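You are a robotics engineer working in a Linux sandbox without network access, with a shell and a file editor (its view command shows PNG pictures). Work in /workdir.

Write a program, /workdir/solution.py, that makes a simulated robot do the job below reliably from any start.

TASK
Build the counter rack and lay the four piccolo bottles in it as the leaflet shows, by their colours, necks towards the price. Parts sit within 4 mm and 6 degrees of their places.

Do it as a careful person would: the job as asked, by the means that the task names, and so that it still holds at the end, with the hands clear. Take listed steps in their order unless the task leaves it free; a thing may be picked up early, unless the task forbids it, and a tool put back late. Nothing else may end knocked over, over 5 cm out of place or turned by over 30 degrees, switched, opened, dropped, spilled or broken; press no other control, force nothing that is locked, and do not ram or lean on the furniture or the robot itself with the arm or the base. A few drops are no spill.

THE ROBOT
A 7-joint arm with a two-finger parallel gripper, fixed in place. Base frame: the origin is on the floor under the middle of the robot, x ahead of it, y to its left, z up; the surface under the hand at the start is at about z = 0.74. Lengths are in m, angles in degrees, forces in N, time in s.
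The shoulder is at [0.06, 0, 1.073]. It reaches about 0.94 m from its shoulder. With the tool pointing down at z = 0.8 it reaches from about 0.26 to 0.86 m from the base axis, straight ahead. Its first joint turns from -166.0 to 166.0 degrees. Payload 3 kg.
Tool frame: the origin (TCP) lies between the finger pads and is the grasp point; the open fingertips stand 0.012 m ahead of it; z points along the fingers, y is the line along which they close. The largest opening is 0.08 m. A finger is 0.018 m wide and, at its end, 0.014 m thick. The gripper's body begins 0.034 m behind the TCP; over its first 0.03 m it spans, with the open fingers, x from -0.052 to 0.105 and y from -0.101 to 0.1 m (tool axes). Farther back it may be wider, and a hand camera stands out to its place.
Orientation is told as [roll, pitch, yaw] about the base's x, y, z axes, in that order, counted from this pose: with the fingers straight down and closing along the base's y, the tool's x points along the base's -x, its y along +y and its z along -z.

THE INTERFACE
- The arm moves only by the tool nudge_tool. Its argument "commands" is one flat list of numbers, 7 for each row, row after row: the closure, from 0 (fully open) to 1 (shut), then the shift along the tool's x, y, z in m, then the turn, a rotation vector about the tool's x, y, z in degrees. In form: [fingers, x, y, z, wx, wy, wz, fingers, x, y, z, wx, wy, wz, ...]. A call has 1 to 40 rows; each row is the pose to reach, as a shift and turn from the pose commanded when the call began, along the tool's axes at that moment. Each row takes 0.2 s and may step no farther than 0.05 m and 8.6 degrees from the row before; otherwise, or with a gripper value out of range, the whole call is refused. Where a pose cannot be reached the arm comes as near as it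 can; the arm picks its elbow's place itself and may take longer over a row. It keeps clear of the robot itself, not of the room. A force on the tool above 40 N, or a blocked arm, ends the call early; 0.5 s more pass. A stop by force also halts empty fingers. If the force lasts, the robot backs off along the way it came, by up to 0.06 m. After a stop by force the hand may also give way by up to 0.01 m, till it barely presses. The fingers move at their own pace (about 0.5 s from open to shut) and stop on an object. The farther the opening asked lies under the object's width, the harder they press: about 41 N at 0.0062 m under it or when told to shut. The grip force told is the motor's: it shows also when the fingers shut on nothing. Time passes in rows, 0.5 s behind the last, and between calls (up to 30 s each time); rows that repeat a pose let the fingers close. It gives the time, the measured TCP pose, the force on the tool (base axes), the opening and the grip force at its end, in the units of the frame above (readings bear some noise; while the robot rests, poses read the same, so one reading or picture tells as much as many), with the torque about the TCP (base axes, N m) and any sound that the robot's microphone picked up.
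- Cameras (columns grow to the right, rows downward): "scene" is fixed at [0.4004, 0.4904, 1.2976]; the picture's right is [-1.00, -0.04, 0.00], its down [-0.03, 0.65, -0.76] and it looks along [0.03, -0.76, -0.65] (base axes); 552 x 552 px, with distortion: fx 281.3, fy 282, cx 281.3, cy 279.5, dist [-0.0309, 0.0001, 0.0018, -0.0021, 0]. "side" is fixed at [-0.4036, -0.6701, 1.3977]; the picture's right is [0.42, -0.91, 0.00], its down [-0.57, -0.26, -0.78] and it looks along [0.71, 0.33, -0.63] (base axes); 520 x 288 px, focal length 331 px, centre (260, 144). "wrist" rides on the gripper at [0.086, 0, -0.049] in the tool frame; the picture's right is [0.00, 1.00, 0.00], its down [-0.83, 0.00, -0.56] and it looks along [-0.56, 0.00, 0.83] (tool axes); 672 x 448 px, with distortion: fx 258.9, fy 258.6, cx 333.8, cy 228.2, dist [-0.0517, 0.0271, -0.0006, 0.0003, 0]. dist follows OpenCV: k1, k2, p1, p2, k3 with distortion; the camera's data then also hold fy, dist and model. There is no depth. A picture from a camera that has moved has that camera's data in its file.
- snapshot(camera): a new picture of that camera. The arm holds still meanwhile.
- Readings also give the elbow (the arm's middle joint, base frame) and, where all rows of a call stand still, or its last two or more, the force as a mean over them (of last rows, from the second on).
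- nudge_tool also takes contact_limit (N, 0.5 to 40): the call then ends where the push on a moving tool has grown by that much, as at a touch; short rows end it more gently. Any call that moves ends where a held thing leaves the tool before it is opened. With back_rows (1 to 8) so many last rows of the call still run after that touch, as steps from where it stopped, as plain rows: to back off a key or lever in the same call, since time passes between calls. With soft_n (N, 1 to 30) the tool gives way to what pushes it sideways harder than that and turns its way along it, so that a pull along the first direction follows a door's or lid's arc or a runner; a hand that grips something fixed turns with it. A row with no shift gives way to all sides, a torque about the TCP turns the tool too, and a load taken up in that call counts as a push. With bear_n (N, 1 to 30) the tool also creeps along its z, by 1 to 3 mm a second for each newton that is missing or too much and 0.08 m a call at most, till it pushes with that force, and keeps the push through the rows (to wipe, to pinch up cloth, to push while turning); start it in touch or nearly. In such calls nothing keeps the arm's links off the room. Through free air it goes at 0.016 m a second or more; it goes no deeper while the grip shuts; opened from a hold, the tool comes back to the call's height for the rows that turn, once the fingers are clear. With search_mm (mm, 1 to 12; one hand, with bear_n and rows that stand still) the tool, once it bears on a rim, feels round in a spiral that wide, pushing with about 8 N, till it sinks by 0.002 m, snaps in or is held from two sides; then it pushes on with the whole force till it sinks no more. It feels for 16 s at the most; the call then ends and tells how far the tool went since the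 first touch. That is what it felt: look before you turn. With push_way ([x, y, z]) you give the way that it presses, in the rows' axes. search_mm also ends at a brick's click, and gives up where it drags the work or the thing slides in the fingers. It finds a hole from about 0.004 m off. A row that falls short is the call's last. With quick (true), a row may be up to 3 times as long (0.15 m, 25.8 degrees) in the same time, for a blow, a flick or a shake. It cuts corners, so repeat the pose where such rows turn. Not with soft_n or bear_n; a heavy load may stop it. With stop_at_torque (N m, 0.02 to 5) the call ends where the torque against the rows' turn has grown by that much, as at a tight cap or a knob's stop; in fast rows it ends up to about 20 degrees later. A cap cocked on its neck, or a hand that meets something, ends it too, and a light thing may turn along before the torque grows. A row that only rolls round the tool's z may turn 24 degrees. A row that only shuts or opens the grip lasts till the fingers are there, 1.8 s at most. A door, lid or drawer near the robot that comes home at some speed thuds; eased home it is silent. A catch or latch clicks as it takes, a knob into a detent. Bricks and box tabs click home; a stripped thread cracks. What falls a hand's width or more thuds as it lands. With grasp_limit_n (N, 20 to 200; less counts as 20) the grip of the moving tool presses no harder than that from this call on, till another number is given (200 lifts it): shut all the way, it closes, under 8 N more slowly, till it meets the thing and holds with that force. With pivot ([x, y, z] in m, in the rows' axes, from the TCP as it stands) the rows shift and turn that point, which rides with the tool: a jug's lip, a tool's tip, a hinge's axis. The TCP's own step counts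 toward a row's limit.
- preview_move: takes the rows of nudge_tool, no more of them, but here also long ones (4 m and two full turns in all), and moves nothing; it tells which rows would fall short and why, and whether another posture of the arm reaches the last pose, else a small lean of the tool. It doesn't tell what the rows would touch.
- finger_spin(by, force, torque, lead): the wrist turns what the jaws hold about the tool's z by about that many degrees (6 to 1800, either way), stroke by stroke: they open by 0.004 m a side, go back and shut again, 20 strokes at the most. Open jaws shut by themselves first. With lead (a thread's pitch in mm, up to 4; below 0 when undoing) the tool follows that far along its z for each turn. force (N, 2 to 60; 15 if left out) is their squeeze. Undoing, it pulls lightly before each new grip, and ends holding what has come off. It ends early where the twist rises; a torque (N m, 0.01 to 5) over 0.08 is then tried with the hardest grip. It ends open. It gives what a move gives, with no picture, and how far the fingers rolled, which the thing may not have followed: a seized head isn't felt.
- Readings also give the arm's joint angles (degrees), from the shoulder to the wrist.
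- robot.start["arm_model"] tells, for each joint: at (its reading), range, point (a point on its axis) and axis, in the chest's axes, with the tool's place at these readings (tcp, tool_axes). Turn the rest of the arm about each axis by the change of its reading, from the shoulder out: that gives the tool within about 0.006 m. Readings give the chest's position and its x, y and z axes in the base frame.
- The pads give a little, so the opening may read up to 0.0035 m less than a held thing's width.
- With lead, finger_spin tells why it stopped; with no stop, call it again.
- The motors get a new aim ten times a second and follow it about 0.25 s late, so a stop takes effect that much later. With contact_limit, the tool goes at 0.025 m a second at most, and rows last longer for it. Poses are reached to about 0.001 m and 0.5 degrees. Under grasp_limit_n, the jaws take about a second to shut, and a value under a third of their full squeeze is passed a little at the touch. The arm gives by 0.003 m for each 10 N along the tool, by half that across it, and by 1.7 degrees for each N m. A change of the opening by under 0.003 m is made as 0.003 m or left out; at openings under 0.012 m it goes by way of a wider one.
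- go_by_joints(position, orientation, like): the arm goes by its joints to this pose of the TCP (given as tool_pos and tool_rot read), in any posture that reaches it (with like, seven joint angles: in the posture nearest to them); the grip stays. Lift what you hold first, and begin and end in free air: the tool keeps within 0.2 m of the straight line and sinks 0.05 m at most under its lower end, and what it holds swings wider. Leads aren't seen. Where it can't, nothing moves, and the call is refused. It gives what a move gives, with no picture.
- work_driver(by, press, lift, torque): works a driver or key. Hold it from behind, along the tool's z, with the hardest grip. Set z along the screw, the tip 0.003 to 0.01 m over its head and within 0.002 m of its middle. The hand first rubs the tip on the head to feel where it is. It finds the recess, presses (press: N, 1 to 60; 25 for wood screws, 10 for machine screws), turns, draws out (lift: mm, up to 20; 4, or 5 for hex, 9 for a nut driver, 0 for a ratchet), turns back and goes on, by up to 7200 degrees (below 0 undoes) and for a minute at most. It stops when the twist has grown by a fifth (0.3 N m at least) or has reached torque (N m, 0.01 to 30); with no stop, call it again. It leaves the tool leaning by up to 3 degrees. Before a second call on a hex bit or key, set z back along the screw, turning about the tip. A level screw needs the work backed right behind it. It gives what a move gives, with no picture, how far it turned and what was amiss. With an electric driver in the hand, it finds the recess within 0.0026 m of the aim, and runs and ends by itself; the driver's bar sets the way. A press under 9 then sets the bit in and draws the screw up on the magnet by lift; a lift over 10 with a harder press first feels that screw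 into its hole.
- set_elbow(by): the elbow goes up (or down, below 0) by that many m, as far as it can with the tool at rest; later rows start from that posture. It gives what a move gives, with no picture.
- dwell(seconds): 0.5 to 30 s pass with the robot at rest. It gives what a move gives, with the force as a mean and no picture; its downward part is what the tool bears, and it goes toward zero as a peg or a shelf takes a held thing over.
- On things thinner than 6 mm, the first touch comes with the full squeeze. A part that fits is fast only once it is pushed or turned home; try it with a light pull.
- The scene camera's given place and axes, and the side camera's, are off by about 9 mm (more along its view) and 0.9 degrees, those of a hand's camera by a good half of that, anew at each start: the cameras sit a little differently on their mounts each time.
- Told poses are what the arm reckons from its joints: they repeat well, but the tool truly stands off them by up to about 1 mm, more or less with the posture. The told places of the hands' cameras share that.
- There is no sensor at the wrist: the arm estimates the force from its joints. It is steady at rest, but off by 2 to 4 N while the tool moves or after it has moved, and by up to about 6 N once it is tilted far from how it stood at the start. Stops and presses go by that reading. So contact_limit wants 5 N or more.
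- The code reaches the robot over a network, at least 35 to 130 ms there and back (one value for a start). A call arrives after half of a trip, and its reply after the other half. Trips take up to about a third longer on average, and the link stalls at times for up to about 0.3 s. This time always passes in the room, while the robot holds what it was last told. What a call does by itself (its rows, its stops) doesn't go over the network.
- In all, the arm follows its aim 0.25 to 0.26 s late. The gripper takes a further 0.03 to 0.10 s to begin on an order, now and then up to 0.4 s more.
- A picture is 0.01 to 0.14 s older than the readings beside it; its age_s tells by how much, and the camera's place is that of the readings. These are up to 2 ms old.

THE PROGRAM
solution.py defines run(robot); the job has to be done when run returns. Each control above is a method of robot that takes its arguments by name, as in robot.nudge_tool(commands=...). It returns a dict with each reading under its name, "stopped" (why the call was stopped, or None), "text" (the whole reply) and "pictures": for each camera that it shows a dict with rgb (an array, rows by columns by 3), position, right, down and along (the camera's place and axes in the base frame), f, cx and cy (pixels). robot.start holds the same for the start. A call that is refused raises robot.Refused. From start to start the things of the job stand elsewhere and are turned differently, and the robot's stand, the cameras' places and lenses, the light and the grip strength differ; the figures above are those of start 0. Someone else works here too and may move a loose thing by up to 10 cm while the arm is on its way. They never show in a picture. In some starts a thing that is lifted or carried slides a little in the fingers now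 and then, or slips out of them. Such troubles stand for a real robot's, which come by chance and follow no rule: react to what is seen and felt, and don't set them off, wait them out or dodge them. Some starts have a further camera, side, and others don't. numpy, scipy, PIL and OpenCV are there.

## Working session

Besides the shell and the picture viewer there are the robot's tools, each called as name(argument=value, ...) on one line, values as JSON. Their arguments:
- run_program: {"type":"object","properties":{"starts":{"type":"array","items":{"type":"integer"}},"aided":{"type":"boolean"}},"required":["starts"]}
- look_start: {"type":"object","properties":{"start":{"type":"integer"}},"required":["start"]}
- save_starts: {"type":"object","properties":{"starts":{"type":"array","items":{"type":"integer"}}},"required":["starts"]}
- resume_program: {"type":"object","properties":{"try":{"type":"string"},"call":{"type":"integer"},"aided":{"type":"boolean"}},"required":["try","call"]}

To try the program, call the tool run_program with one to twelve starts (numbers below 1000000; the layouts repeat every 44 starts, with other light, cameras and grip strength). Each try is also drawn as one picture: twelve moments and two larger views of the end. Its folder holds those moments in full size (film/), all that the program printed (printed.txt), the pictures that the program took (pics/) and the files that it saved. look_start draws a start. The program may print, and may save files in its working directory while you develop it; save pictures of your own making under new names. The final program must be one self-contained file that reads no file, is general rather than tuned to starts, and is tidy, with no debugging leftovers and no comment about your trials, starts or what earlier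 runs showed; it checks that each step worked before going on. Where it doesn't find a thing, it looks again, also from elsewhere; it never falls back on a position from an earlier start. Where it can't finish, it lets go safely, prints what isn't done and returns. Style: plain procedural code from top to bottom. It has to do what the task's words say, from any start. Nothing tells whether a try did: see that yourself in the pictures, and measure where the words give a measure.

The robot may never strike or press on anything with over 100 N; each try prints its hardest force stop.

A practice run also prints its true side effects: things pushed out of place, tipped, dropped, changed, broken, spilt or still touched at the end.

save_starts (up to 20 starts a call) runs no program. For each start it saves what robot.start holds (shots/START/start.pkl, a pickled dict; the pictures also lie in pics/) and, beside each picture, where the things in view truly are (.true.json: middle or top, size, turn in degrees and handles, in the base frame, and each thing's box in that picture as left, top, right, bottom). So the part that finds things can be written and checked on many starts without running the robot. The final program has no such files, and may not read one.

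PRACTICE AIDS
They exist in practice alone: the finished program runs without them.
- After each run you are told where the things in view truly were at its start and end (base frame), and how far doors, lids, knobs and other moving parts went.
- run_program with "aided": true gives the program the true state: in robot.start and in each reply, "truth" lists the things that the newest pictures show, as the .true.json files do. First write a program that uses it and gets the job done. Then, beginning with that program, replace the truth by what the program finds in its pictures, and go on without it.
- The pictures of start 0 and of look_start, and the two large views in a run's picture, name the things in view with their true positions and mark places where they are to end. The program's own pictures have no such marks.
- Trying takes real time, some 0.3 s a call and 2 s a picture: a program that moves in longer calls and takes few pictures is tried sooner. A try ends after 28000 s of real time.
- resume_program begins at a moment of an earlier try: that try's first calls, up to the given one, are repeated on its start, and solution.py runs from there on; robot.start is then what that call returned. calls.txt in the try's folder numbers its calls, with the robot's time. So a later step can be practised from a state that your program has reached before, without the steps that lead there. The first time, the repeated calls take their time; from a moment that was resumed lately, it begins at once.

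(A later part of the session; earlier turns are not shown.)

View /workdir/tmp/m75.png

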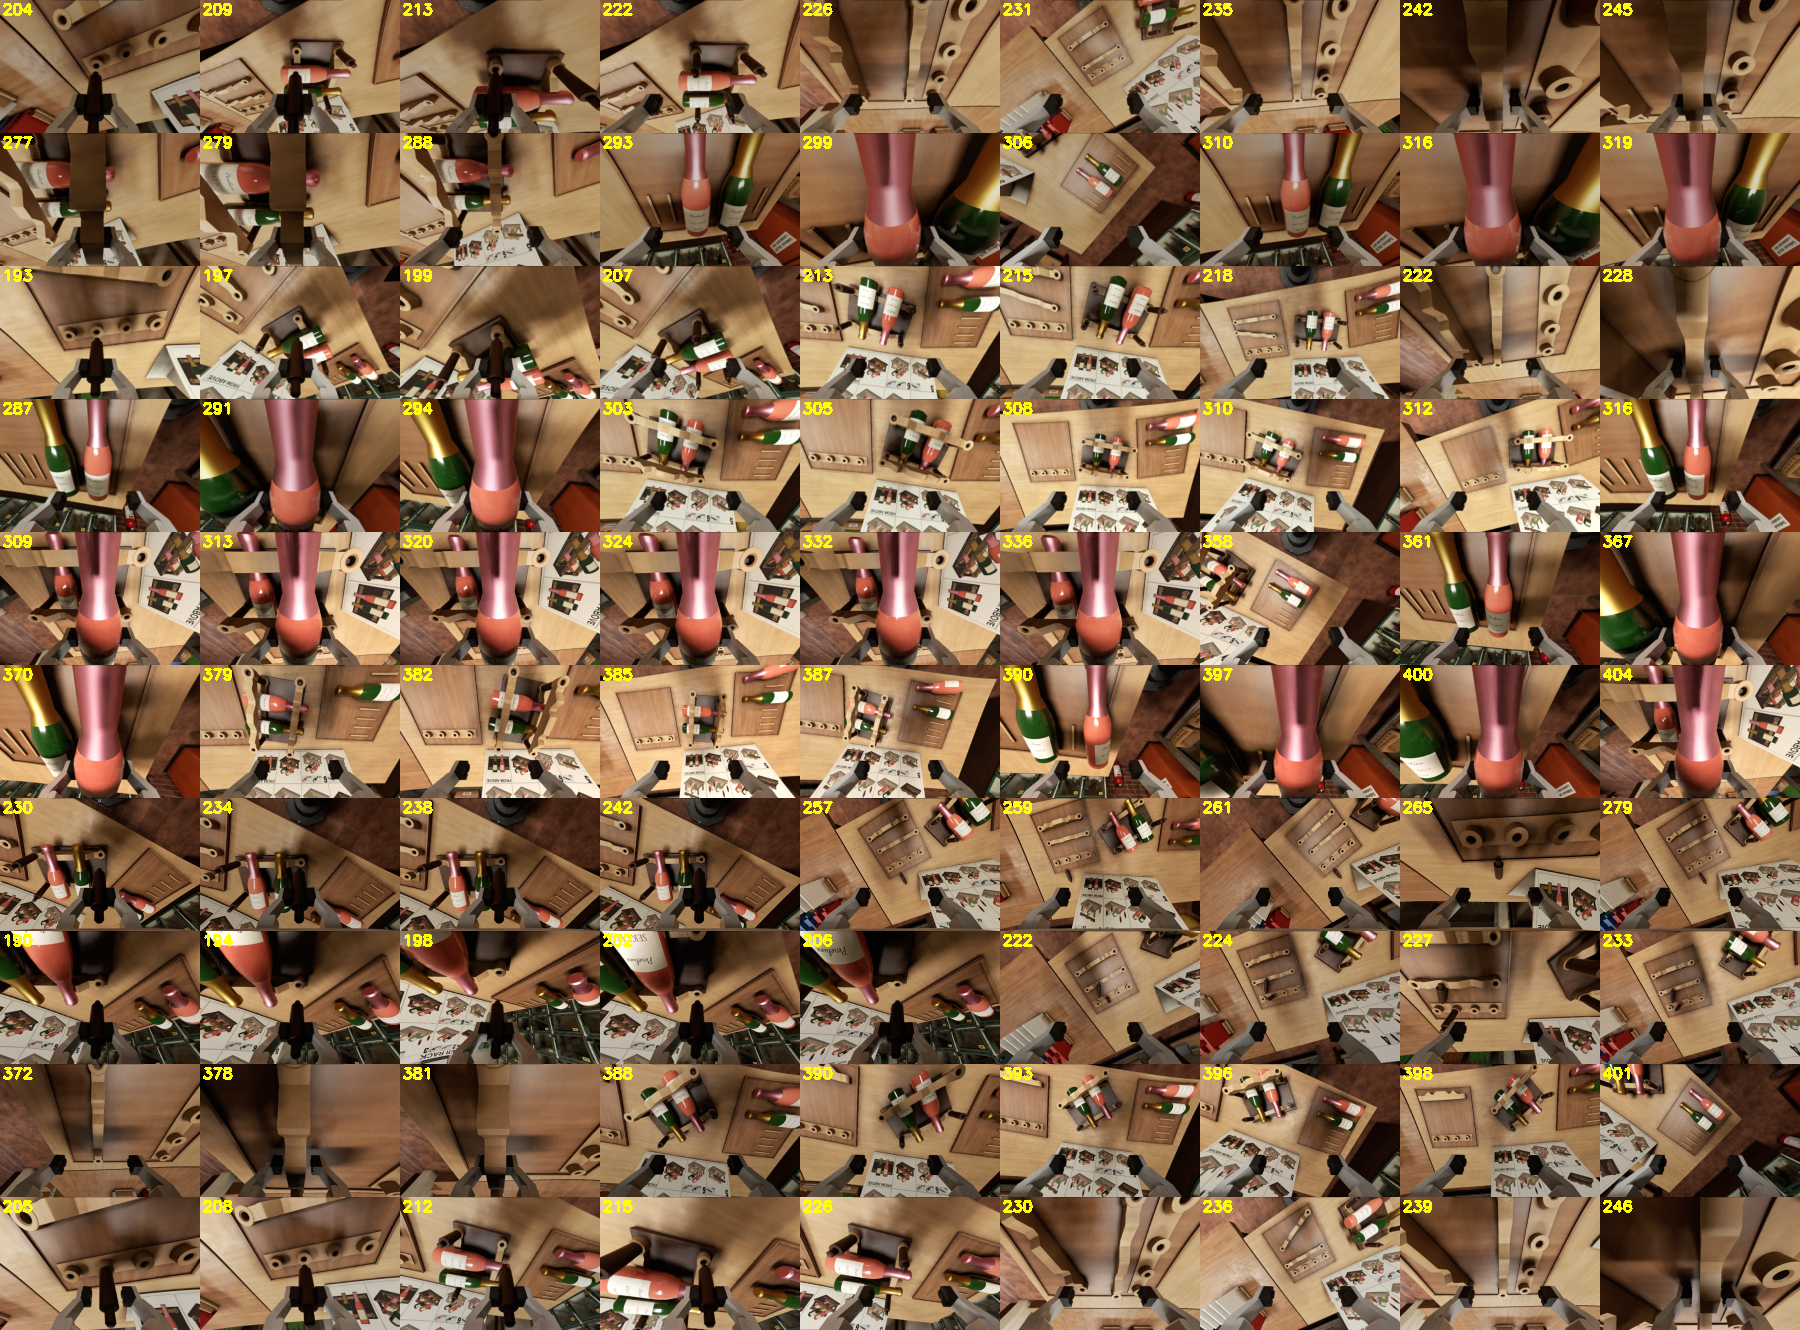

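```bash
cd /workdir && md5sum solution.py && wc -l solution.py src/*.py && ls runs | tail -30 && cat src/f_work.py
```

```text
5cea609a9a2af077a4eba68704fccc32  solution.py
  1487 solution.py
   152 src/a_models.py
   192 src/b_vision.py
    66 src/b_vz_hunt.py
   165 src/c_motion.py
   325 src/d_world.py
   261 src/e_plan.py
   326 src/f_work.py
  2974 total
073_start475
073_start476
073_start477
073_start478
073_start479
073_start480
074_start504
074_start505
074_start506
074_start507
074_start508
074_start509
074_start510
074_start511
074_start512
074_start513
074_start514
074_start515
075_start528
075_start529
075_start530
075_start531
075_start532
075_start533
075_start534
075_start535
075_start536
075_start537
075_start538
075_start539


# ---------------------------------------------------------------- taking and seating parts

def holding():
    if state.held and state.reading["grip_width"] < 0.005:
        state.held = None
    return state.held is not None


def measure_hold(view):
    """Updates where the held part sits in the hand, and tells whether the picture bears that out."""
    kind, pose = state.held.kind, view.hand @ state.held.pose
    doubt = (0.003, 0.0015, 0.003, 0.7, 2.5, 0.7)
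    sagged = [shifted(pose, -UP * sag) for sag in np.arange(0, 0.035 if kind == "post" else 0.01, 0.006)]
    found = best_fit([view], kind, sagged, doubt, axes=view.hand)
    if merit(found) < -0.2:
        swung = [stepped(view.hand, (along, 0, sag, 0, turn, 0)) @ state.held.pose
                 for along in (0, -0.012, 0.012) for sag in (0, 0.012) for turn in (0, -10, 10, -20, 20, -32, 32)]
        found = max(found, best_fit([view], kind, swung, doubt, axes=view.hand), key=merit)
    if merit(found) > -0.28:
        state.held.pose = np.linalg.inv(view.hand) @ found.pose
    return merit(found) > -0.28


def approach(plan):
    """Brings the hand before a part, following it by eye; returns the grasp, or None if the part is not there."""
    part = plan.part
    for _ in range(4):
        before = backed(squared(part) @ np.linalg.inv(plan.in_hand), 0.075)
        if is_at(before, 0.03, 15):
            arrived = move(before, contact_limit=14)
        else:
            arrived = travel(before, lowest=1.05, contact_limit=14) if state.setbacks or merit(part) < 0 else travel(before)
        if not arrived:
            state.failed.append(backed(before, -0.075))
            return None
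        view = look()
        found = locate(view, part)
        twin = {"low rail": "tall rail", "tall rail": "low rail"}.get(part.kind)
        mistaken = twin and fit([view], twin, found.pose, FINE, screens_for(part)).support > found.support
        if mistaken or shows_other_colour(view, found) or merit(found) < -0.12 - 0.1 * part.stray:
            state.refuted.append(part)
            forget(part)
            return None
        settled = agrees(part.kind, part.pose, found.pose, 0.008, 4)
        if merit(found) > -0.12:
            part.pose = found.pose
        if settled:
            return squared(part) @ np.linalg.inv(plan.in_hand)
    return None


def pick(plan):
    """Takes a part and lifts it clear; tells whether it is in the hand."""
    part, grasp = plan.part, approach(plan)
    if grasp is None:
        return False
    set_fingers(plan.opening)
    if move(backed(grasp, 0.04), exact=True, contact_limit=14) or not state.reading["stopped"]:
        move(grasp, stride=0.005, contact_limit=12)
    there = is_at(grasp, 0.009, 2.5)
    if there:
        found = best_fit([look()], part.kind, [part.pose], FINE, screens_for(part))
        there = (part.stray or merit(found) > -0.28) and agrees(part.kind, part.pose, found.pose, 0.006, 6)
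    if not there or abs(set_fingers(0) - plan.width) > 0.004:
        state.failed.append(grasp)
        let_go(plan.opening)
        return False
    forget(part)
    if part.kind == "post" and not part.stray:
        state.emptied.append(make_pose(part.pose[:3, 3]))
    state.held = SimpleNamespace(kind=part.kind, pose=np.linalg.inv(state.hand) @ squared(part), home=squared(part),
                                 release=plan.width + SLACK[family(part.kind)][0])
    move(shifted(state.hand, UP * 0.035), stride=0.01)
    if holding():
        measure_hold(look())
    return holding()


def let_go(opening):
    set_fingers(opening)
    state.held = None
    move(backed(state.hand, 0.075), stride=0.02)
    set_fingers(OPEN)


def line_up(number):
    """Brings the held part just over its place; returns the pose of the hand that will seat it, or None."""
    kind, slot = STEPS[number]
    underside = apply(state.rack.pose @ slot, MODELS[kind].points)[:, 2].min()
    high = max(points_of([state.rack])[:, 2].max() - underside, 0.03) + 0.015
    rack, options, gap = state.rack.pose, seatings(number, state.held.pose), high
    for _ in range(10):
        if not options:
            return None
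        above = shifted(rack @ options[0][1] @ np.linalg.inv(state.held.pose), UP * gap)
        arrived = travel(above) if gap == high else move(above, exact=True, stride=0.02)
        if not holding():
            return None
        if not arrived:
            options, gap = options[1:] + options[:1], high
            continue
        view = look()
        measure_hold(view)
        rack = locate_rack(view)
        if rack is None:
            if not find_rack_again() or not holding():
                return None
            rack, options, gap = state.rack.pose, seatings(number, state.held.pose), high
            continue
        seat = rack @ options[0][1] @ np.linalg.inv(state.held.pose)
        if gap < high and is_at(shifted(seat, UP * gap), 0.003, 1.5):
            move(shifted(seat, UP * 0.017), exact=True)
            return seat
        gap = 0.022 if is_at(shifted(seat, UP * gap), 0.012, 6) else gap
    return None


def lower_into(seat):
    """Lowers the held part; if it catches, pushes lightly, then feels for the holes.  Tells whether it went down."""
    move(shifted(seat, -UP * 0.002), stride=0.003, contact_limit=10)
    for search in {}, {"search_mm": 3}:
        if holding() and state.hand[2, 3] - seat[2, 3] > 0.004 and family(state.held.kind) != "bottle":
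            way = [float(value) for value in -state.hand[2, :3]]
            note(state.robot.nudge_tool(commands=rows_for([state.hand] * 10), bear_n=12, push_way=way, **search))
    return state.hand[2, 3] - seat[2, 3] < 0.004


def put_back():
    """Sets the held part down at its home, as a rule where it was taken from, or else on whatever lies below."""
    home, opening = state.held.home @ np.linalg.inv(state.held.pose), state.held.release
    arrived = travel(shifted(home, UP * 0.03), exact=True)
    if not arrived and holding():
        unwind()
        arrived = travel(shifted(home, UP * 0.03), exact=True)
    if arrived and holding():
        lower_into(home)
    elif holding():
        move(shifted(state.hand, UP * (TABLE - state.hand[2, 3])), stride=0.01, contact_limit=8)
    let_go(opening)


def park(plan):
    """Stands the held post in a holder, or lays it in a notch of a loose rail if that is still where it was."""
    state.balked = False
    goal = plan.rail.pose @ plan.seat if plan.rail else plan.seat
    if travel(shifted(goal @ np.linalg.inv(state.held.pose), UP * 0.04)) and holding():
        view = look()
        if not plan.rail:
            measure_hold(view)
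            state.held.home = plan.part.pose = goal
        elif merit(found := locate(view, plan.rail)) > -0.15:
            plan.rail.pose = found.pose
            state.held.home = plan.part.pose = found.pose @ plan.seat
    if holding():
        put_back()
        state.loose.append(plan.part)


def place(number):
    """Seats the held part, and tells whether it then sits as it should."""
    for _ in range(4):
        seat = line_up(number)
        if seat is None:
            break
        if lower_into(seat) and holding():
            let_go(state.held.release)
            return check_place(number, [look()])
        if not holding():
            break
        move(shifted(state.hand, UP * 0.03), stride=0.01)
    if holding():
        state.balked = True
        put_back()
    return False


# ---------------------------------------------------------------- parts that cannot be taken as they lie

def draw_clear(bottles):
    """Draws one of the bottles by its neck away from what it lies against; tells whether there was a way to try."""
    plan = min((option for bottle in bottles for option in drags(bottle)), key=lambda option: option.cost, default=None)
    grasp = approach(plan) if plan else None
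    if grasp is None:
        return plan is not None
    set_fingers(0.035)
    if move(grasp, stride=0.005, contact_limit=12) and abs(set_fingers(0) - 0.026) < 0.004:
        raised = shifted(state.hand, 0.008 * UP)
        move(raised, stride=0.004)
        move(shifted(raised, plan.shift), stride=0.005, contact_limit=12)
        plan.part.pose = shifted(plan.part.pose, state.hand[:3, 3] - raised[:3, 3])
        move(shifted(state.hand, -0.008 * UP), stride=0.002, contact_limit=8)
    let_go(0.035)
    return True


def roll_over(rail):
    """Tips a fallen rail about its edge, and tells whether there was a way to try.

    When it is half way over, the grip eases and the rear finger carries it on to its next side.
    """
    plan = next(iter(tippings(rail, rail.pose)), None)
    grasp = approach(plan) if plan else None
    if grasp is None:
        return plan is not None
    set_fingers(plan.width + 0.014)
    move(backed(grasp, 0.03), exact=True, contact_limit=14)
    move(grasp, stride=0.004, contact_limit=10)
    if is_at(grasp, 0.004, 2) and abs(set_fingers(0) - plan.width) < 0.007:
        arc = [shifted(tipped(state.hand, apply(state.hand, plan.pivot), plan.way, plan.turn * share),
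                       0.001 * UP + plan.shift * share) for share in np.linspace(0, 1, 12)]
        caught = note(state.robot.nudge_tool(commands=rows_for(arc), contact_limit=15))["stopped"]
        state.opening = state.reading["grip_width"] + 0.006
        push = [shifted(state.hand, (plan.way + 0.2 * UP) * distance) for distance in np.linspace(0.003, 0.024, 8)]
        note(state.robot.nudge_tool(commands=rows_for([state.hand] * 3 if caught else push), contact_limit=15))
    else:
        set_fingers(plan.width + 0.014)
    move(shifted(state.hand, UP * 0.06), stride=0.01)
    forget(rail)
    return True


def carry(options):
    """Takes a part to another spot in the first of the given ways, and tells whether there was one."""
    for plan in options[:1]:
        if pick(plan):
            state.held.home = plan.part.pose = plan.home
            put_back()
            state.loose.append(plan.part)
    return bool(options)


def right_rail(rail):
    """Tips a fallen rail, or first carries it to where that goes better; tells whether there was a way to try."""
    in_lane = any(np.linalg.norm(rail.pose[:2, 3] - lane[:2, 3]) < 0.025 and abs(rail.pose[:3, 0] @ lane[:3, 0]) > 0.98
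                  for lane in state.lanes)
    here = min((plan.cost for plan in tippings(rail, rail.pose) if in_lane), default=np.inf)
    return carry([plan for plan in removals(rail) if plan.cost < here - 2]) or roll_over(rail)


def rearrange(parts):
    """Tries to make room for parts that cannot be taken or seated, or to right one; tells whether there was a way to try."""
    rails = [part for part in state.loose if family(part.kind) == "rail"]
    fallen = [rail for rail in rails if rail.pose[2, 2] < 0.8]
    upright = [rail for rail in rails if rail.pose[2, 2] >= 0.8 and (fallen or rail.stray)]
    return (draw_clear([part for part in parts if family(part.kind) == "bottle"])
            or any(carry(clearings(rail, state.lanes[-1:] if fallen else state.lanes)) for rail in upright)
            or any(map(right_rail, fallen)))


# ---------------------------------------------------------------- the job

def find_everything():
    """Finds the plinth and the loose parts, and tells whether the work can begin."""
    bearings = sorted((45, 0, -45), key=lambda bearing: abs(bearing - azimuth(state.hand[:3, 3])))
    sweeps = [(0.55, bearings), (0.42, bearings), (0.5, (-22, 22, 70, -70)), (0.66, bearings), (0.47, bearings)]
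    if not any(find_rack([reach * level(bearing) for bearing in sweep]) and calibrate_on_rack() for reach, sweep in sweeps):
        return False
    survey()
    note_board()
    return True


def best_plan(parts, numbers, brush):
    options = plans(parts, numbers, brush)
    options += [option for part in parts if part.kind == "post" for option in parkings(part, brush) + standings(part, brush)]
    return min(options, key=lambda option: option.cost, default=None)


def build():
    """Works through the steps; after a setback it takes stock again and goes on from what it sees."""
    while state.setbacks < 40 and (next_steps() or inspect_rack() and next_steps()):
        numbers = next_steps()
        parts = [part for part in state.loose if part.kind == STEPS[numbers[0]][0]]
        plan = best_plan(parts, numbers, 0.001)
        if not plan and not rearrange(parts):
            plan = best_plan(parts, numbers, 0.005)
        if plan and pick(plan):
            if plan.number is None:
                park(plan)
            elif place(plan.number):
                continue
        state.setbacks += 1 if plan else 4
        spot = state.hand[:3, 3]
        rise_to(0.95)
        set_fingers(OPEN)
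        if np.linalg.norm((spot - state.rack.pose[:3, 3])[:2]) < 0.22 or not plan:
            inspect_rack()
        if next_steps():
            survey(spot, aside=(0, 8, -8)[state.setbacks % 3])


def run(robot):
    state.robot = robot
    state.opening = OPEN                # the opening that the fingers are told to keep
    state.mount = np.zeros(6)           # how far the hand camera is off its told place
    state.rack = None                   # the plinth with all that sits on it
    state.placed = {}                   # kind and pose on the plinth, by the number of the step
    state.held = None                   # the part in the hand, with its pose there
    state.loose = []                    # the parts that are still to be fitted
    state.holders = np.zeros((0, 3))    # points on the holders that the posts come in
    state.emptied = []                  # poses of posts in the holders that they have been taken from
    state.lanes = []                    # places for a rail on the board that the parts come on
    state.refuted = []                  # sightings that a closer look did not bear out
    state.failed = []                   # grasps that did not work
    state.balked = False                # whether a part has had to be put back unseated
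    state.setbacks = 0
    note(robot.start)
    state.lens = np.linalg.inv(state.hand) @ told_pose(robot.start["pictures"]["wrist"])
    update_rack_model()

    try:
        rise_to(1.08)
        if find_everything():
            build()
        else:
            print("The plinth was not found.")
    except robot.Refused as refusal:
        print("A move was refused:", refusal)
        if holding():
            put_back()
    rise_to(1.05)
    for number, (kind, _) in enumerate(STEPS):
        if number not in state.placed:
            print(f"Not done: step {number + 1}, a {kind}.")
```

```bash
cd /workdir && cat tmp/devhook.py && cat build.sh && cat src/c_motion.py
```

```text
import pickle as _pickle, time as _time
_log=open('log.txt','w',buffering=1); _dev=SimpleNamespace(seen=[],n=0,truth=None,calls=0,depth=0)
np.set_printoptions(suppress=True,linewidth=250,precision=2)
def log(*a): print(' '*_dev.depth,*a,file=_log)
def _ps(p): return f"({' '.join(f'{x*1000:.1f}' for x in p[:3,3])} | {' '.join(f'{x:.1f}' for x in Rotation.from_matrix(p[:3,:3]).as_euler('xyz',degrees=True))})"
def _s(x):
    if isinstance(x,np.ndarray): return _ps(x) if x.shape==(4,4) else str(x)
    if isinstance(x,SimpleNamespace):
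        if hasattr(x,'light'): return 'view'
        if not hasattr(x,'kind') and not hasattr(x,'number'): return 'opt'
        if hasattr(x,'number'): return f'plan {x.cost:.1f} #{x.number} o{x.opening} {_s(x.part)} inhand{_ps(x.in_hand)}'
        return f"{x.kind}{_ps(x.pose)}"+(f' m{merit(x):+.2f}/{x.extent:.0f}' +'s'*getattr(x,'stray',0) if hasattr(x,'support') else '')
    if isinstance(x,(list,tuple)): return '['+', '.join(_s(y) for y in x[:3])+(f' ..{len(x)}]' if len(x)>3 else ']')
    return str(x)
class _Spy:
    def __init__(s,r): s.r=r; s.start=r.start; s.Refused=r.Refused
    def __getattr__(s,name):
        def call(**kw):
            _dev.calls+=1
            r=getattr(s.r,name)(**kw)
            if r.get('truth'): _dev.truth=r['truth']
            if name=='snapshot' and r.get('truth'): _watch(r['truth'])
            if name=='snapshot':
                _dev.n+=1
                d={'pictures':r['pictures'],'truth':r.get('truth'),'lens':state.lens,'mount':state.mount,'last':{k:v for k,v in state.reading.items() if k not in('pictures','arm_model')},
                   'state':{k:getattr(state,k,None) for k in('rack','held','placed','loose','refuted','failed','holders','lanes','emptied')}}
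                _pickle.dump(d,open(f'{_dev.n:03d}.pkl','wb')); log(f'[{_dev.calls}] pic',_dev.n)
            elif name=='preview_move': log(f'[{_dev.calls}] preview',r['text'])
            else:
                extra=[l for l in r['text'].split('\n') if l.split(':')[0] not in r and not l.startswith('stops so')]
                log(f'[{_dev.calls}] t',r['t'],len(kw.get('commands',[]))//7,{k:v for k,v in kw.items() if k!='commands'} or '',r['tool_pos'],r['tool_rot'],'F',r['wrist_force'],'w',r['grip_width'],'q',[round(q) for q in r['joint angles']],('STOP '+r['stopped']) if r['stopped'] else '',extra or '')
            return r
        return call
def _trace(name,enter=True,after=None):
    f=globals().get(name)
    if f is None: return
    def g(*a,**k):
        if enter: log('>',name,*[_s(x) for x in a])
        _dev.depth+=1; t=_time.process_time()
        try: r=f(*a,**k)
        finally: _dev.depth-=1
        log('<',name,_s(r),f'cpu{_time.process_time()-t:.1f}' if enter else '',after(a,r) if after else '')
        return r
    globals()[name]=g
def _hold(a,r): return _ps(state.held.pose)
for _n in ('find_rack','pick','place','put_back','park','lower_into','roll_over','carry','right_rail','draw_clear','inspect_rack','check_place'): _trace(_n)
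_trace('calibrate_on_rack',after=lambda a,r:(state.mount*[1e3,1e3,1e3,1,1,1],_ps(state.rack.pose)))
_trace('survey',after=lambda a,r:''.join('\n      '+_s(x) for x in state.loose))
for _n in ('best_fit','best_plan','line_up'): _trace(_n,False)
_trace('measure_hold',False,_hold)
_run=run
def run(robot):
    _dev.seen+=robot.start.get('truth') or []
    try: _run(_Spy(robot))
    finally:
        for n,(k,p) in sorted(state.placed.items()): log('placed',n,k,_ps(p))
        print('placed',len(state.placed),'pics',_dev.n,'cpu',round(_time.process_time()),_verdict())
def _verdict():
    T=_dev.truth or []; P=[t for t in T if 'plinth' in t['name']]
    if not P: return ''
    R=np.linalg.inv(make_pose(np.array(P[0]['centre'])-[0,0,.027],yaw=P[0]['yaw'])); out=[]
    for k,p in STEPS:
        c=p[:3,3]+UP*{'low rail':.013,'tall rail':.019}.get(k,0)
        out.append(min([np.linalg.norm(apply(R,t['centre'])-c) for t in T if family(k) in t['name']]+[.099]))
    return 'err '+' '.join(f'{e*1000:.0f}' for e in out)
def _watch(T):
    for t in T:
        if not any(k in t['name'] for k in('rack','cradle','piccolo','parts board','leaflet')): continue
        same=[o for o in _dev.seen if o['name']==t['name']]
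        d=min([np.linalg.norm(np.subtract(o['centre'],t['centre'])) for o in same]+[9])
        if d>.003 and np.linalg.norm(state.hand[:3,3]-t['centre'])>(.045 if state.held else 0): log('TRUTH',t['name'],t['centre'],t['yaw'],t['tilt'],f'{d*1000:.0f}')
        if d>.003: _dev.seen.append(t)
#!/bin/bash
# build.sh [dev files...]: with no arguments builds the clean solution.py
cd /workdir; cat src/[a-y]_*.py "$@" > solution.py; python -m pyflakes solution.py 2>/dev/null; python -c "import ast;ast.parse(open('solution.py').read())"; wc -l solution.py


# ---------------------------------------------------------------- moving the hand

SHOULDER = np.array([0.06, 0.0, 1.073])
REACH = 0.92
OPEN = 0.08


def tool_pose(position, yaw, pitch=0.0, roll=0.0):
    return make_pose(position, roll, pitch, yaw) @ FINGERS_DOWN


def tool_angles(pose):
    return Rotation.from_matrix((pose @ FINGERS_DOWN)[:3, :3]).as_euler("xyz", degrees=True)


def backed(hand, distance):
    return hand @ make_pose(-UP * distance)


def azimuth(position):
    return heading(position - SHOULDER)


def note(reply):
    state.reading = reply
    state.hand = make_pose(reply["tool_pos"], *reply["tool_rot"]) @ FINGERS_DOWN
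    return reply


def path_to(goal, stride, aloft):
    """Poses on the straight way to a goal; aloft, the hand turns the long way round where the wrist needs that."""
    start, first, last = state.hand[:3, 3], tool_angles(state.hand), tool_angles(goal)
    wound = azimuth(start) - state.reading["joint angles"][6]
    first[2] = wound + wrap(first[2] - wound)
    last[2] = first[2] + wrap(last[2] - first[2])
    twist = last[2] - azimuth(goal[:3, 3]) - 47
    if aloft and abs(twist) > 187:
        last[2] -= 360 * np.sign(twist)
    roll, pitch, yaw = abs(last - first)
    count = int(max(np.linalg.norm(goal[:3, 3] - start) / stride, np.hypot(roll + yaw, pitch) / 7.5)) + 1
    return [make_pose(start + (goal[:3, 3] - start) * share, *(first + (last - first) * share)) @ FINGERS_DOWN
            for share in np.arange(1, count + 1) / count]


def rows_for(poses):
    rows, turn = [], np.zeros(3)
    for pose in poses:
        step = step_between(state.hand, pose)
        turn = min(step[3:], step[3:] - 360 * unit(step[3:]), key=lambda way: np.linalg.norm(way - turn))
        rows += [1 - state.opening / OPEN, *step[:3], *turn]
    return [float(value) for value in rows]


def is_at(goal, distance, angle):
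    miss = step_between(state.hand, goal)
    return np.linalg.norm(miss[:3]) < distance and np.linalg.norm(miss[3:]) < angle


def move(goal, stride=0.04, exact=False, aloft=False, **limits):
    """Moves the hand straight to a pose and tells whether it got there."""
    misses = 0
    while misses < 3:
        poses = path_to(goal, stride, aloft)[:21]
        if note(state.robot.nudge_tool(commands=rows_for(poses + poses[-1:]), **limits))["stopped"]:
            return False
        if is_at(goal, *((0.0005, 0.25) if exact else (0.005, 1.5))):
            return True
        misses += len(poses) < 21 or not is_at(poses[-1], 0.02, 5)
    return is_at(goal, 0.002, 1)


def rise_to(height):
    """Lifts the hand straight, or else, where the arm is cramped or stretched, towards the middle of its reach."""
    for aside in 0, np.clip(0.55 - np.hypot(*state.hand[:2, 3]), -0.08, 0.08):
        place = state.hand[:3, 3]
        if place[2] > height - 0.005 or move(shifted(state.hand, UP * (height - place[2]) + aside * level(azimuth(place)))):
            return True
        if "force" in (state.reading["stopped"] or ""):
            break
    return False


def is_wound_up():
    """Whether the elbow has wandered far from its place; with a load, only whether a joint is near its limit."""
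    first, second, third, _, fifth = np.abs(state.reading["joint angles"][:5])
    return (max(first, third) >= 155 or second >= 92) if state.held else (third >= 55 or fifth >= 135)


def unwind():
    """Takes the arm by its joints to a plain posture, high over the table and with the elbow over the shoulder."""
    bearing = float(azimuth(state.hand[:3, 3]))
    rest = tool_pose(0.55 * level(bearing) + 1.15 * UP, bearing)
    rise_to(1.1)
    if np.hypot(*state.hand[:2, 3]) > 0.6:
        move(shifted(state.hand, rest[:3, 3] - state.hand[:3, 3]))
    try:
        note(state.robot.go_by_joints(position=rest[:3, 3].tolist(), orientation=[0, 0, bearing],
                                      like=[bearing, 0, 0, 100, 0, 80, 0]))
    except state.robot.Refused:
        note(state.robot.set_elbow(by=0.2))


def set_fingers(opening):
    state.opening = opening
    return note(state.robot.nudge_tool(commands=rows_for([state.hand] * 3)))["grip_width"]


def look():
    picture = state.robot.snapshot(camera="wrist")["pictures"]["wrist"]
    return make_view(picture, state.hand, state.reading["grip_width"])


def viewpoint(target, distance, yaw, pitch):
    """The pose of the hand from which the camera sees a point a little above the middle of its picture."""
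    pose = tool_pose((0, 0, 0), yaw, pitch)
    return shifted(pose, target - apply(pose @ state.lens, distance * unit(np.array([0, -0.2, 1]))))


def stretch(hand):
    """How far the wrist stands from the shoulder with the hand in a pose."""
    x, y, z = apply(np.linalg.inv(hand), SHOULDER)
    return np.hypot(np.hypot(x, y) - 0.088, z + 0.207)


def hand_corners(opening):
    tips = [(x, y, 0.012) for x in (-0.009, 0.009) for y in (-opening / 2 - 0.014, opening / 2 + 0.014)]
    return np.array(tips + [(x, y, -0.034) for x in (-0.052, 0.105) for y in (-0.101, 0.101)])


def clearance(hand, opening, points):
    """How far the fingers and the gripper's body stay from the points, on their way in along the tool's z."""
    x, y, z = apply(np.linalg.inv(hand), points).T
    fingers = np.max([abs(x) - 0.011, z - 0.012, abs(y) - opening / 2 - 0.015 - np.maximum(-0.008 - z, 0)], 0)
    body = np.max([abs(x - 0.0265) - 0.0785, z + 0.034, abs(y) - 0.101], 0)
    return np.minimum(fingers, body).min(initial=1.0)


def points_of(things):
    return np.concatenate([np.zeros((0, 3))] + [apply(thing.pose, MODELS[thing.kind].points) for thing in things])


def travel(goal, lowest=0.0, **arrival):
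    """Goes to a pose over everything that stands near the way, and tells whether it got there."""
    if is_wound_up():
        unwind()
    start, end = state.hand[:3, 3], goal[:3, 3]
    stops = [start, end]
    if abs(azimuth(end) - azimuth(start)) > 70:
        stops.insert(1, 0.5 * level((azimuth(end) + azimuth(start)) / 2))
    way = np.concatenate([np.linspace(a, b, 12) for a, b in zip(stops, stops[1:])])
    points = points_of(state.loose + ([state.rack] if state.rack else []))
    near = np.linalg.norm(points[:, None, :2] - way[:, :2], axis=2).min(1) < 0.17
    load = np.r_[hand_corners(OPEN), points_of([state.held] if state.held else [])]
    hanging = max(pose[2, 3] - apply(pose, load)[:, 2].min() for pose in path_to(goal, 1.0, True) + [state.hand])
    height = max(points[near, 2].max(initial=TABLE + 0.04) + hanging + (0.02 if state.held else 0.06), end[2], lowest)
    if not rise_to(height):
        return False
    if len(stops) > 2 and not move(tool_pose(stops[1] + UP * max(height, start[2]), heading(stops[1])), aloft=True):
        return False
    if end[2] < height - 0.005 and not move(shifted(goal, UP * (height - end[2])), aloft=True):
        if state.reading["stopped"] or np.linalg.norm(state.hand[:2, 3] - end[:2]) > 0.04:
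            return False
    return move(goal, aloft=end[2] >= height - 0.005, **arrival)
```

```bash
cd /workdir && cat src/a_models.py src/b_vision.py
```

```text
"""Builds the counter rack and lays the four piccolo bottles in it, as the leaflet shows.

Every part has a small solid model.  The hand camera is calibrated on the plinth, and the models are fitted to the
edges in its pictures: before each grasp, while a part is held, and after it is let go.
Lengths are in m and angles in degrees; a pose is a 4 x 4 matrix in the base frame.
"""
from itertools import islice, product
from types import SimpleNamespace

import cv2
import numpy as np
from scipy.optimize import least_squares
from scipy.spatial import KDTree
from scipy.spatial.transform import Rotation

TABLE = 0.74
UP = np.array([0.0, 0.0, 1.0])
FINGERS_DOWN = np.diag([-1.0, 1.0, -1.0, 1.0])

# What is known of the robot and the table; run() sets it up.
state = SimpleNamespace()


# ---------------------------------------------------------------- poses

def make_pose(position=(0, 0, 0), roll=0.0, pitch=0.0, yaw=0.0):
    pose = np.eye(4)
    pose[:3, :3] = Rotation.from_euler("xyz", [roll, pitch, yaw], degrees=True).as_matrix()
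    pose[:3, 3] = position
    return pose


def shifted(pose, shift):
    return make_pose(shift) @ pose


def stepped(pose, step):
    """The pose after a small shift and turn (rotation vector) along its own axes."""
    change = make_pose(step[:3])
    change[:3, :3] = Rotation.from_rotvec(step[3:], degrees=True).as_matrix()
    return pose @ change


def step_between(start, end):
    change = np.linalg.inv(start) @ end
    return np.r_[change[:3, 3], Rotation.from_matrix(change[:3, :3]).as_rotvec(degrees=True)]


def apply(pose, points):
    return np.asarray(points) @ pose[:3, :3].T + pose[:3, 3]


def unit(vectors):
    return vectors / np.maximum(np.linalg.norm(vectors, axis=-1, keepdims=True), 1e-12)


def heading(vector):
    return np.degrees(np.arctan2(vector[1], vector[0]))


def level(angle):
    return np.array([np.cos(np.radians(angle)), np.sin(np.radians(angle)), 0.0 * angle])


def wrap(angle):
    return (angle + 180) % 360 - 180


def angle_between(a, b):
    return np.degrees(np.arccos(np.clip(unit(a) @ unit(b), -1, 1)))


# ---------------------------------------------------------------- models of the parts (drawn in mm)

def loft(loops, marked=(), blank=()):
    """The solid through a row of polygons: its faces, and points on its edges with the normals on either side.

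    Loops in `marked` are borders between colours; the bands after the loops in `blank` show no clear outline.
    """
    loops = np.array(loops, float) / 1000
    ahead = np.roll(loops, -1, 1)
    faces = np.stack([loops[:-1], ahead[:-1], ahead[1:], loops[1:]], 2)
    normals = unit(np.cross(faces[:, :, 2] - faces[:, :, 0], faces[:, :, 3] - faces[:, :, 1]))
    edges = []
    for i, k in np.ndindex(normals.shape[:2]):
        sides = [(loops[i, k], loops[i + 1, k], normals[i, k - 1], False, i not in blank)]
        if i > 0:
            sides.append((loops[i, k], ahead[i, k], normals[i - 1, k], i in marked, True))
        for a, b, other, border, clear in sides:
            length = np.linalg.norm(b - a)
            count = max(1, round(length / 0.003))
            crease = border or other @ normals[i, k] < 0.85
            for j in range(count if length > 1e-5 else 0):
                edges.append(np.r_[a + (b - a) * (j + 0.5) / count, (b - a) / count, normals[i, k], other, crease, clear])
    return faces.reshape(-1, 4, 3), np.array(edges)


def turned(profile, at=(0, 0, 0), **marks):
    """A solid of revolution about z, from (height, radius) pairs."""
    angles = np.arange(28) * 2 * np.pi / 28
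    return loft([np.c_[r * np.cos(angles), r * np.sin(angles), np.full(28, z)] + at for z, r in profile], **marks)


def bar(profile, width, at=(0, 0, 0)):
    """A solid along x that stands on z = 0, from (x, height) pairs."""
    profile = [(profile[0][0], 0), *profile, (profile[-1][0], 0)]
    half = width / 2
    return loft([np.add([(x, -half, 0), (x, half, 0), (x, half, z), (x, -half, z)], at) for x, z in profile])


def cradle(profile, at=(0, 0, 0)):
    """A rail with two notches and an eye at each end."""
    eye = [(0, 10), (0, 13), (22, 13), (22, 7.5), (19.8, 5.3), (2.2, 5.3), (0, 7.5), (0, 10)]
    body = bar([(-x, z) for x, z in profile[::-1]] + profile, 18, at)
    return [body] + [turned(eye, np.add(at, (x, 0, 0))) for x in (-100, 100)]


def moved(solid, pose):
    faces, edges = solid
    vectors = edges[:, 3:12] @ np.kron(np.eye(3), pose[:3, :3].T)
    return apply(pose, faces), np.c_[apply(pose, edges[:, :3]), vectors, edges[:, 12:]]


def model(*solids, colour=None, probes=()):
    """A part made of solids, which shows its colour at the probe points."""
    faces, edges = (np.concatenate(part) for part in zip(*solids))
    return SimpleNamespace(solid=(faces, edges), faces=faces, points=edges[:, :3], spans=edges[:, 3:6],
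                           left=edges[:, 6:9], right=edges[:, 9:12], crease=edges[:, 12] > 0, clear=edges[:, 13] > 0,
                           colour=colour, probes=np.array(probes) / 1000)


DARK, GREEN, PINK = 8, 9, 10  # the colour layers of feature_maps
LOW_RAIL = [(12, 26), (34.5, 12), (45.5, 12), (68, 26), (72, 26), (81, 21), (91, 21)]
TALL_RAIL = [(23.5, 38), (35, 26), (45, 26), (56.5, 38), (60.5, 38), (80, 21), (91, 21)]
BOTTLE = turned([(-98, 0), (-98, 23), (-95, 26), (-77, 26), (-20, 26), (-3, 26), (10, 23.5), (26, 17.5), (39, 13),
                 (78, 13), (80, 14.5), (94, 14.5), (98, 11.5), (98, 0)], marked=[7], blank=[3])
BOTTLE_PROBES = [(0, 0, z) for z in (-94, -90, -86, -10, 5, 20, 45, 70, 86, 92)]
POST = turned([(-43, 0), (-43, 3.2), (-40.5, 4.8), (-30, 4.8), (-30, 8.5), (-28.5, 10), (28.5, 10), (30, 8.5), (30, 4.8),
               (40.5, 4.8), (43, 3.2), (43, 0)])
PLINTH = [bar([(-122, 16), (122, 16)], 154), *cradle(LOW_RAIL, (0, 57, 16)), *cradle(TALL_RAIL, (0, -57, 16))]
MODELS = {
    "rack": model(*PLINTH),
    "post": model(POST, colour=DARK, probes=[(0, 0, z) for z in (-24, -12, 0, 12, 24)]),
    "low rail": model(*cradle(LOW_RAIL)),
    "tall rail": model(*cradle(TALL_RAIL)),
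    "green bottle": model(BOTTLE, colour=GREEN, probes=BOTTLE_PROBES),
    "pink bottle": model(BOTTLE, colour=PINK, probes=BOTTLE_PROBES),
}
HOLDER = turned([(12, 14), (28, 14), (28, 6)])[1][:, :3]
FINGER = model(loft([[(-x, y0, z), (x, y0, z), (x, y1, z), (-x, y1, z)] for z, x, y0, y1 in
                     [(-50, 0, 10, 38), (-50, 13, 10, 38), (-30, 13, 10, 36),
                      (-10, 11, -1, 17), (13, 10, -1, 14), (13, 0, -1, 14)]]))


# ---------------------------------------------------------------- pictures

# Small shifts and turns, in units of a pose's spread, over which a fit searches.
SCATTER = np.r_[np.zeros((1, 6)), np.random.default_rng(0).normal(size=(1500, 6))]


def told_pose(picture):
    pose = make_pose(picture["position"])
    pose[:3, :3] = Rotation.from_matrix(np.array([picture["right"], picture["down"], picture["along"]]).T).as_matrix()
    return pose


def make_view(picture, hand, opening):
    """A picture of the hand camera, with the pose of the hand and the outline of its fingers."""
    rgb = np.asarray(picture["rgb"], np.float32)
    light = cv2.GaussianBlur((rgb * np.float32(225 / max(np.percentile(rgb[..., 0], 92), 90))) ** 2, (0, 0), 0.6) + 700
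    finger = FINGER.faces + [0, opening / 2, 0]
    return SimpleNamespace(told=hand @ state.lens, hand=hand, light=light, maps=None,
                           fingers=apply(hand, np.concatenate([finger, finger * [-1, -1, 1]])),
                           focal=np.array([picture["f"], picture.get("fy", picture["f"])]),
                           centre=np.array([picture["cx"], picture["cy"]]),
                           dist=np.array(picture.get("dist", np.zeros(5)), float))


def camera(view):
    return stepped(view.told, state.mount)


def project(view, points, pose=None):
    local = apply(np.linalg.inv(camera(view) if pose is None else pose), points)
    x, y = (np.clip(local[..., i] / np.maximum(local[..., 2], 1e-4), -2, 2) for i in (0, 1))
    k1, k2, p1, p2, k3 = view.dist
    r2 = x * x + y * y
    scale = 1 + r2 * (k1 + r2 * (k2 + r2 * k3))
    bent = [x * scale + 2 * p1 * x * y + p2 * (r2 + 2 * x * x), y * scale + 2 * p2 * x * y + p1 * (r2 + 2 * y * y)]
    return np.stack(bent, -1) * view.focal + view.centre


def on_plane(view, pixels, height):
    """Where the lines of sight through the pixels meet a level plane."""
    flat = cv2.undistortPoints(((pixels - view.centre) / view.focal).reshape(-1, 1, 2), np.eye(3), view.dist)[:, 0]
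    pose = camera(view)
    rays = np.c_[flat, np.ones(len(flat))] @ pose[:3, :3].T
    return pose[:3, 3] + rays * ((height - pose[2, 3]) / np.minimum(rays[:, 2], -1e-3))[:, None]


def in_picture(view, pixels):
    rows, columns = view.light.shape[:2]
    return np.all((pixels > 4) & (pixels < [columns - 5, rows - 16]), -1)


def sample(image, pixels):
    flat = pixels.reshape(-1, 2).astype(np.float32)
    padded = np.resize(flat, (len(flat) // 1024 + 1, 1024, 2))
    values = cv2.remap(image, padded, None, cv2.INTER_LINEAR, borderMode=cv2.BORDER_REPLICATE)
    return values.reshape(-1, *image.shape[2:])[:len(flat)].reshape(pixels.shape[:-1] + image.shape[2:])


def hidden(eye, points, faces):
    """Which of the points lie behind one of the faces."""
    corners = faces - eye
    normals = np.cross(corners[:, 2] - corners[:, 0], corners[:, 3] - corners[:, 1])
    offsets = np.sum(normals * corners[:, 0], 1)
    corners, normals, offsets = corners[offsets < 0], normals[offsets < 0], offsets[offsets < 0]
    rays = unit(points - eye)
    covered = np.ones((len(points), len(corners)), bool)
    for k in range(4):
        covered &= rays @ np.cross(corners[:, k], corners[:, k - 1]).T >= -1e-12
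    ray, face = np.nonzero(covered)
    depth = offsets[face] / np.minimum(np.sum(rays[ray] * normals[face], 1), -1e-15)
    return np.isin(np.arange(len(points)), ray[depth < np.linalg.norm(points - eye, axis=1)[ray] - 0.002])


def faces_of(things):
    return [apply(thing.pose, MODELS[thing.kind].faces) for thing in things]


def facing(shape, eye, chosen=slice(None)):
    """Which edge points of a shape lie on its outline or on a crease, as seen from a point in its own frame."""
    sight = eye - shape.points[chosen]
    left, right = np.sum(shape.left[chosen] * sight, 1) > 0, np.sum(shape.right[chosen] * sight, 1) > 0
    return shape.clear[chosen] & ((left != right) | (left & right & shape.crease[chosen]))


def outline(view, kind, pose, screens):
    """The edge points of a part that show in the picture, in its own frame, with their image normals and weights."""
    shape = MODELS[kind]
    eye = camera(view)[:3, 3]
    shown = np.flatnonzero(facing(shape, apply(np.linalg.inv(pose), eye)))
    points = apply(pose, shape.points[shown])
    pixels = project(view, points)
    spans = project(view, apply(pose, shape.points[shown] + shape.spans[shown])) - pixels
    keep = in_picture(view, pixels)
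    keep[keep] = ~hidden(eye, points[keep], np.concatenate([apply(pose, shape.faces), view.fingers, *screens]))
    weights = np.minimum(np.linalg.norm(spans[keep], axis=1) / 4, 1.5)
    return shape.points[shown[keep]], unit(spans[keep]) @ [[0, 1], [-1, 0]], weights


def edge_strength(view, pixels, normals, offsets):
    """How clear an edge crosses each normal at each offset, from 0 to 1."""
    along = normals @ [[0, 1], [-1, 0]]
    line = pixels[:, None] + offsets[:, None] * normals[:, None]
    strip = np.stack([sample(view.light, line + side * along[:, None]) for side in (-1.0, 0.0, 1.0)])
    middle = strip.mean(0)
    slope = np.gradient(middle, offsets, axis=1)
    across = np.linalg.norm(slope / middle, axis=-1) / 2
    lengthwise = np.linalg.norm((strip[2] - strip[0]) / middle, axis=-1) / 4
    return np.linalg.norm(slope, axis=-1), across / (across + 0.03 + 1.5 * lengthwise)


def measure_edges(view, kind, frame, within, screens, reach):
    """For a part that lies `within` a frame: its outline, how that moves with the frame, and the edges found near it."""
    points, normals, weights = outline(view, kind, frame @ within, screens)
    pixels = project(view, apply(frame @ within, points))
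    motion = [np.sum((project(view, apply(stepped(frame, nudge) @ within, points)) - pixels) * normals, 1) / nudge.sum()
              for nudge in np.diag([1e-4] * 3 + [0.05] * 3)]
    offsets = np.arange(-reach, reach + 0.1, 0.5)
    slope, strength = edge_strength(view, pixels, normals, offsets)
    before, middle, after = slope[:, :-2], slope[:, 1:-1], slope[:, 2:]
    places = offsets[1:-1] + 0.25 * (before - after) / np.minimum(before - 2 * middle + after, -1e-9)
    peaks = np.where((middle > before) & (middle >= after), strength[:, 1:-1], 0)
    return points, pixels, normals, weights, np.array(motion).T, places, peaks


def fit(views, kind, pose, doubt, screens=(), axes=np.eye(4), search=True):
    """Fits a part to the edges near a pose.  `doubt` is that pose's spread along and about the given axes.

    The result has the better pose, the share of the outline that the pictures bear out, and the matched edges.
    """
    start = frame = shifted(axes, pose[:3, 3] - axes[:3, 3])
    within, doubt = np.linalg.inv(start) @ pose, np.asarray(doubt, float)
    for reach, widths in [(16, (2.0, 1.4)), (8, (1.4, 1.0)), (4, (1.0, 0.7)), (4, (0.7, 0.6))][0 if search else 1:]:
        edges = [measure_edges(view, kind, frame, within, screens, reach) for view in views]
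        points, pixels, normals, weights, motion, places, peaks = map(np.concatenate, zip(*edges))
        if weights.sum() < 8:
            return SimpleNamespace(kind=kind, pose=pose, support=0.0, extent=0.0, stray=False)
        taken, step = step_between(start, frame), np.zeros(6)
        if search and reach > 4:
            guesses = SCATTER * doubt * reach / 16
            blur = np.exp(-0.5 * (np.arange(-6, 7) * 0.5 / (reach / 12)) ** 2)
            padded = np.pad(peaks, ((0, 0), (7, 7)))
            spread = np.max([b * padded[:, i:i + peaks.shape[1] + 2] for i, b in enumerate(blur)], 0)
            cells = np.clip(np.rint((guesses @ motion.T + reach) * 2).astype(int), 0, spread.shape[1] - 1)
            scores = spread[np.arange(len(points)), cells] ** 2 @ weights / weights.sum()
            step = guesses[np.argmax(scores - 0.003 * np.sum(((taken + guesses) / doubt) ** 2, 1))]
        for width in np.repeat(widths, 3):
            misses = places - (motion @ step)[:, None]
            best = np.arange(len(points)), np.argmax(peaks ** 2 * np.exp(-0.5 * (misses / (1.5 * width)) ** 2), 1)
            trust = weights * peaks[best] ** 2 / (1 + (misses[best] / width) ** 2) ** 2
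            normal = motion.T * trust @ motion + np.diag(doubt ** -2.0)
            step = step + np.linalg.solve(normal, motion.T @ (trust * misses[best]) - (taken + step) / doubt ** 2)
        frame = stepped(frame, step)
    agreed = np.clip(peaks[best] / 0.55, 0, 1) ** 2 * np.exp(-0.5 * ((places[best] - motion @ step) / 0.8) ** 2)
    ways = weights[:, None] * (normals @ level(np.arange(0, 180, 15))[:2]) ** 4
    support = np.mean([agreed @ weights / weights.sum(), np.min(agreed @ ways / (ways.sum(0) + 1e-9))])
    return SimpleNamespace(kind=kind, pose=frame @ within, support=support, extent=weights.sum(), stray=False,
                           matches=(points, pixels + normals * places[best][:, None], normals, trust))


def best_fit(views, kind, poses, doubt, screens=(), axes=np.eye(4)):
    """The best of the fits from several poses.

    A bottle shows few edges across it, so it is also slid along its axis, in case it clearly matches there.
    """
    fits = [fit(views, kind, poses[0], doubt, screens, axes, search=False)]
    fits += [fit(views, kind, pose, doubt, screens, axes) for pose in poses]
    if kind.endswith("bottle"):
        slid = [poses[0] @ make_pose(UP * side * slide) for side, slide in product((1, -1), (0.003, 0.006, 0.009, 0.012))]
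        others = [fit(views, kind, pose, doubt, screens, axes, search=False) for pose in slid]
        fits += [found for found in others if found.support > max(0.5, fits[0].support + 0.04)]
    return max(fits, key=lambda found: found.support)


def calibrate(views, fits):
    """Finds how the camera sits on its mount from fits of the plinth in several views; returns the plinth's pose."""
    guess = make_pose([*fits[0].pose[:2, 3], TABLE], yaw=heading(fits[0].pose[:, 0]))
    doubt = np.array([0.02, 0.02, 0.001, 0.15, 0.15, 5, 0.008, 0.008, 0.012, 1, 1, 1])

    def misses(scaled):
        values = scaled * doubt
        rows = [scaled]
        for view, found in zip(views, fits):
            points, pixels, normals, trust = found.matches
            seen = project(view, apply(stepped(guess, values[:6]), points), stepped(view.told, values[6:]))
            rows.append(np.sum((seen - pixels) * normals, 1) * np.sqrt(trust / 4))
        return np.concatenate(rows)

    values = least_squares(misses, np.zeros(12)).x * doubt
    state.mount = values[6:]
    return stepped(guess, values[:6])
```

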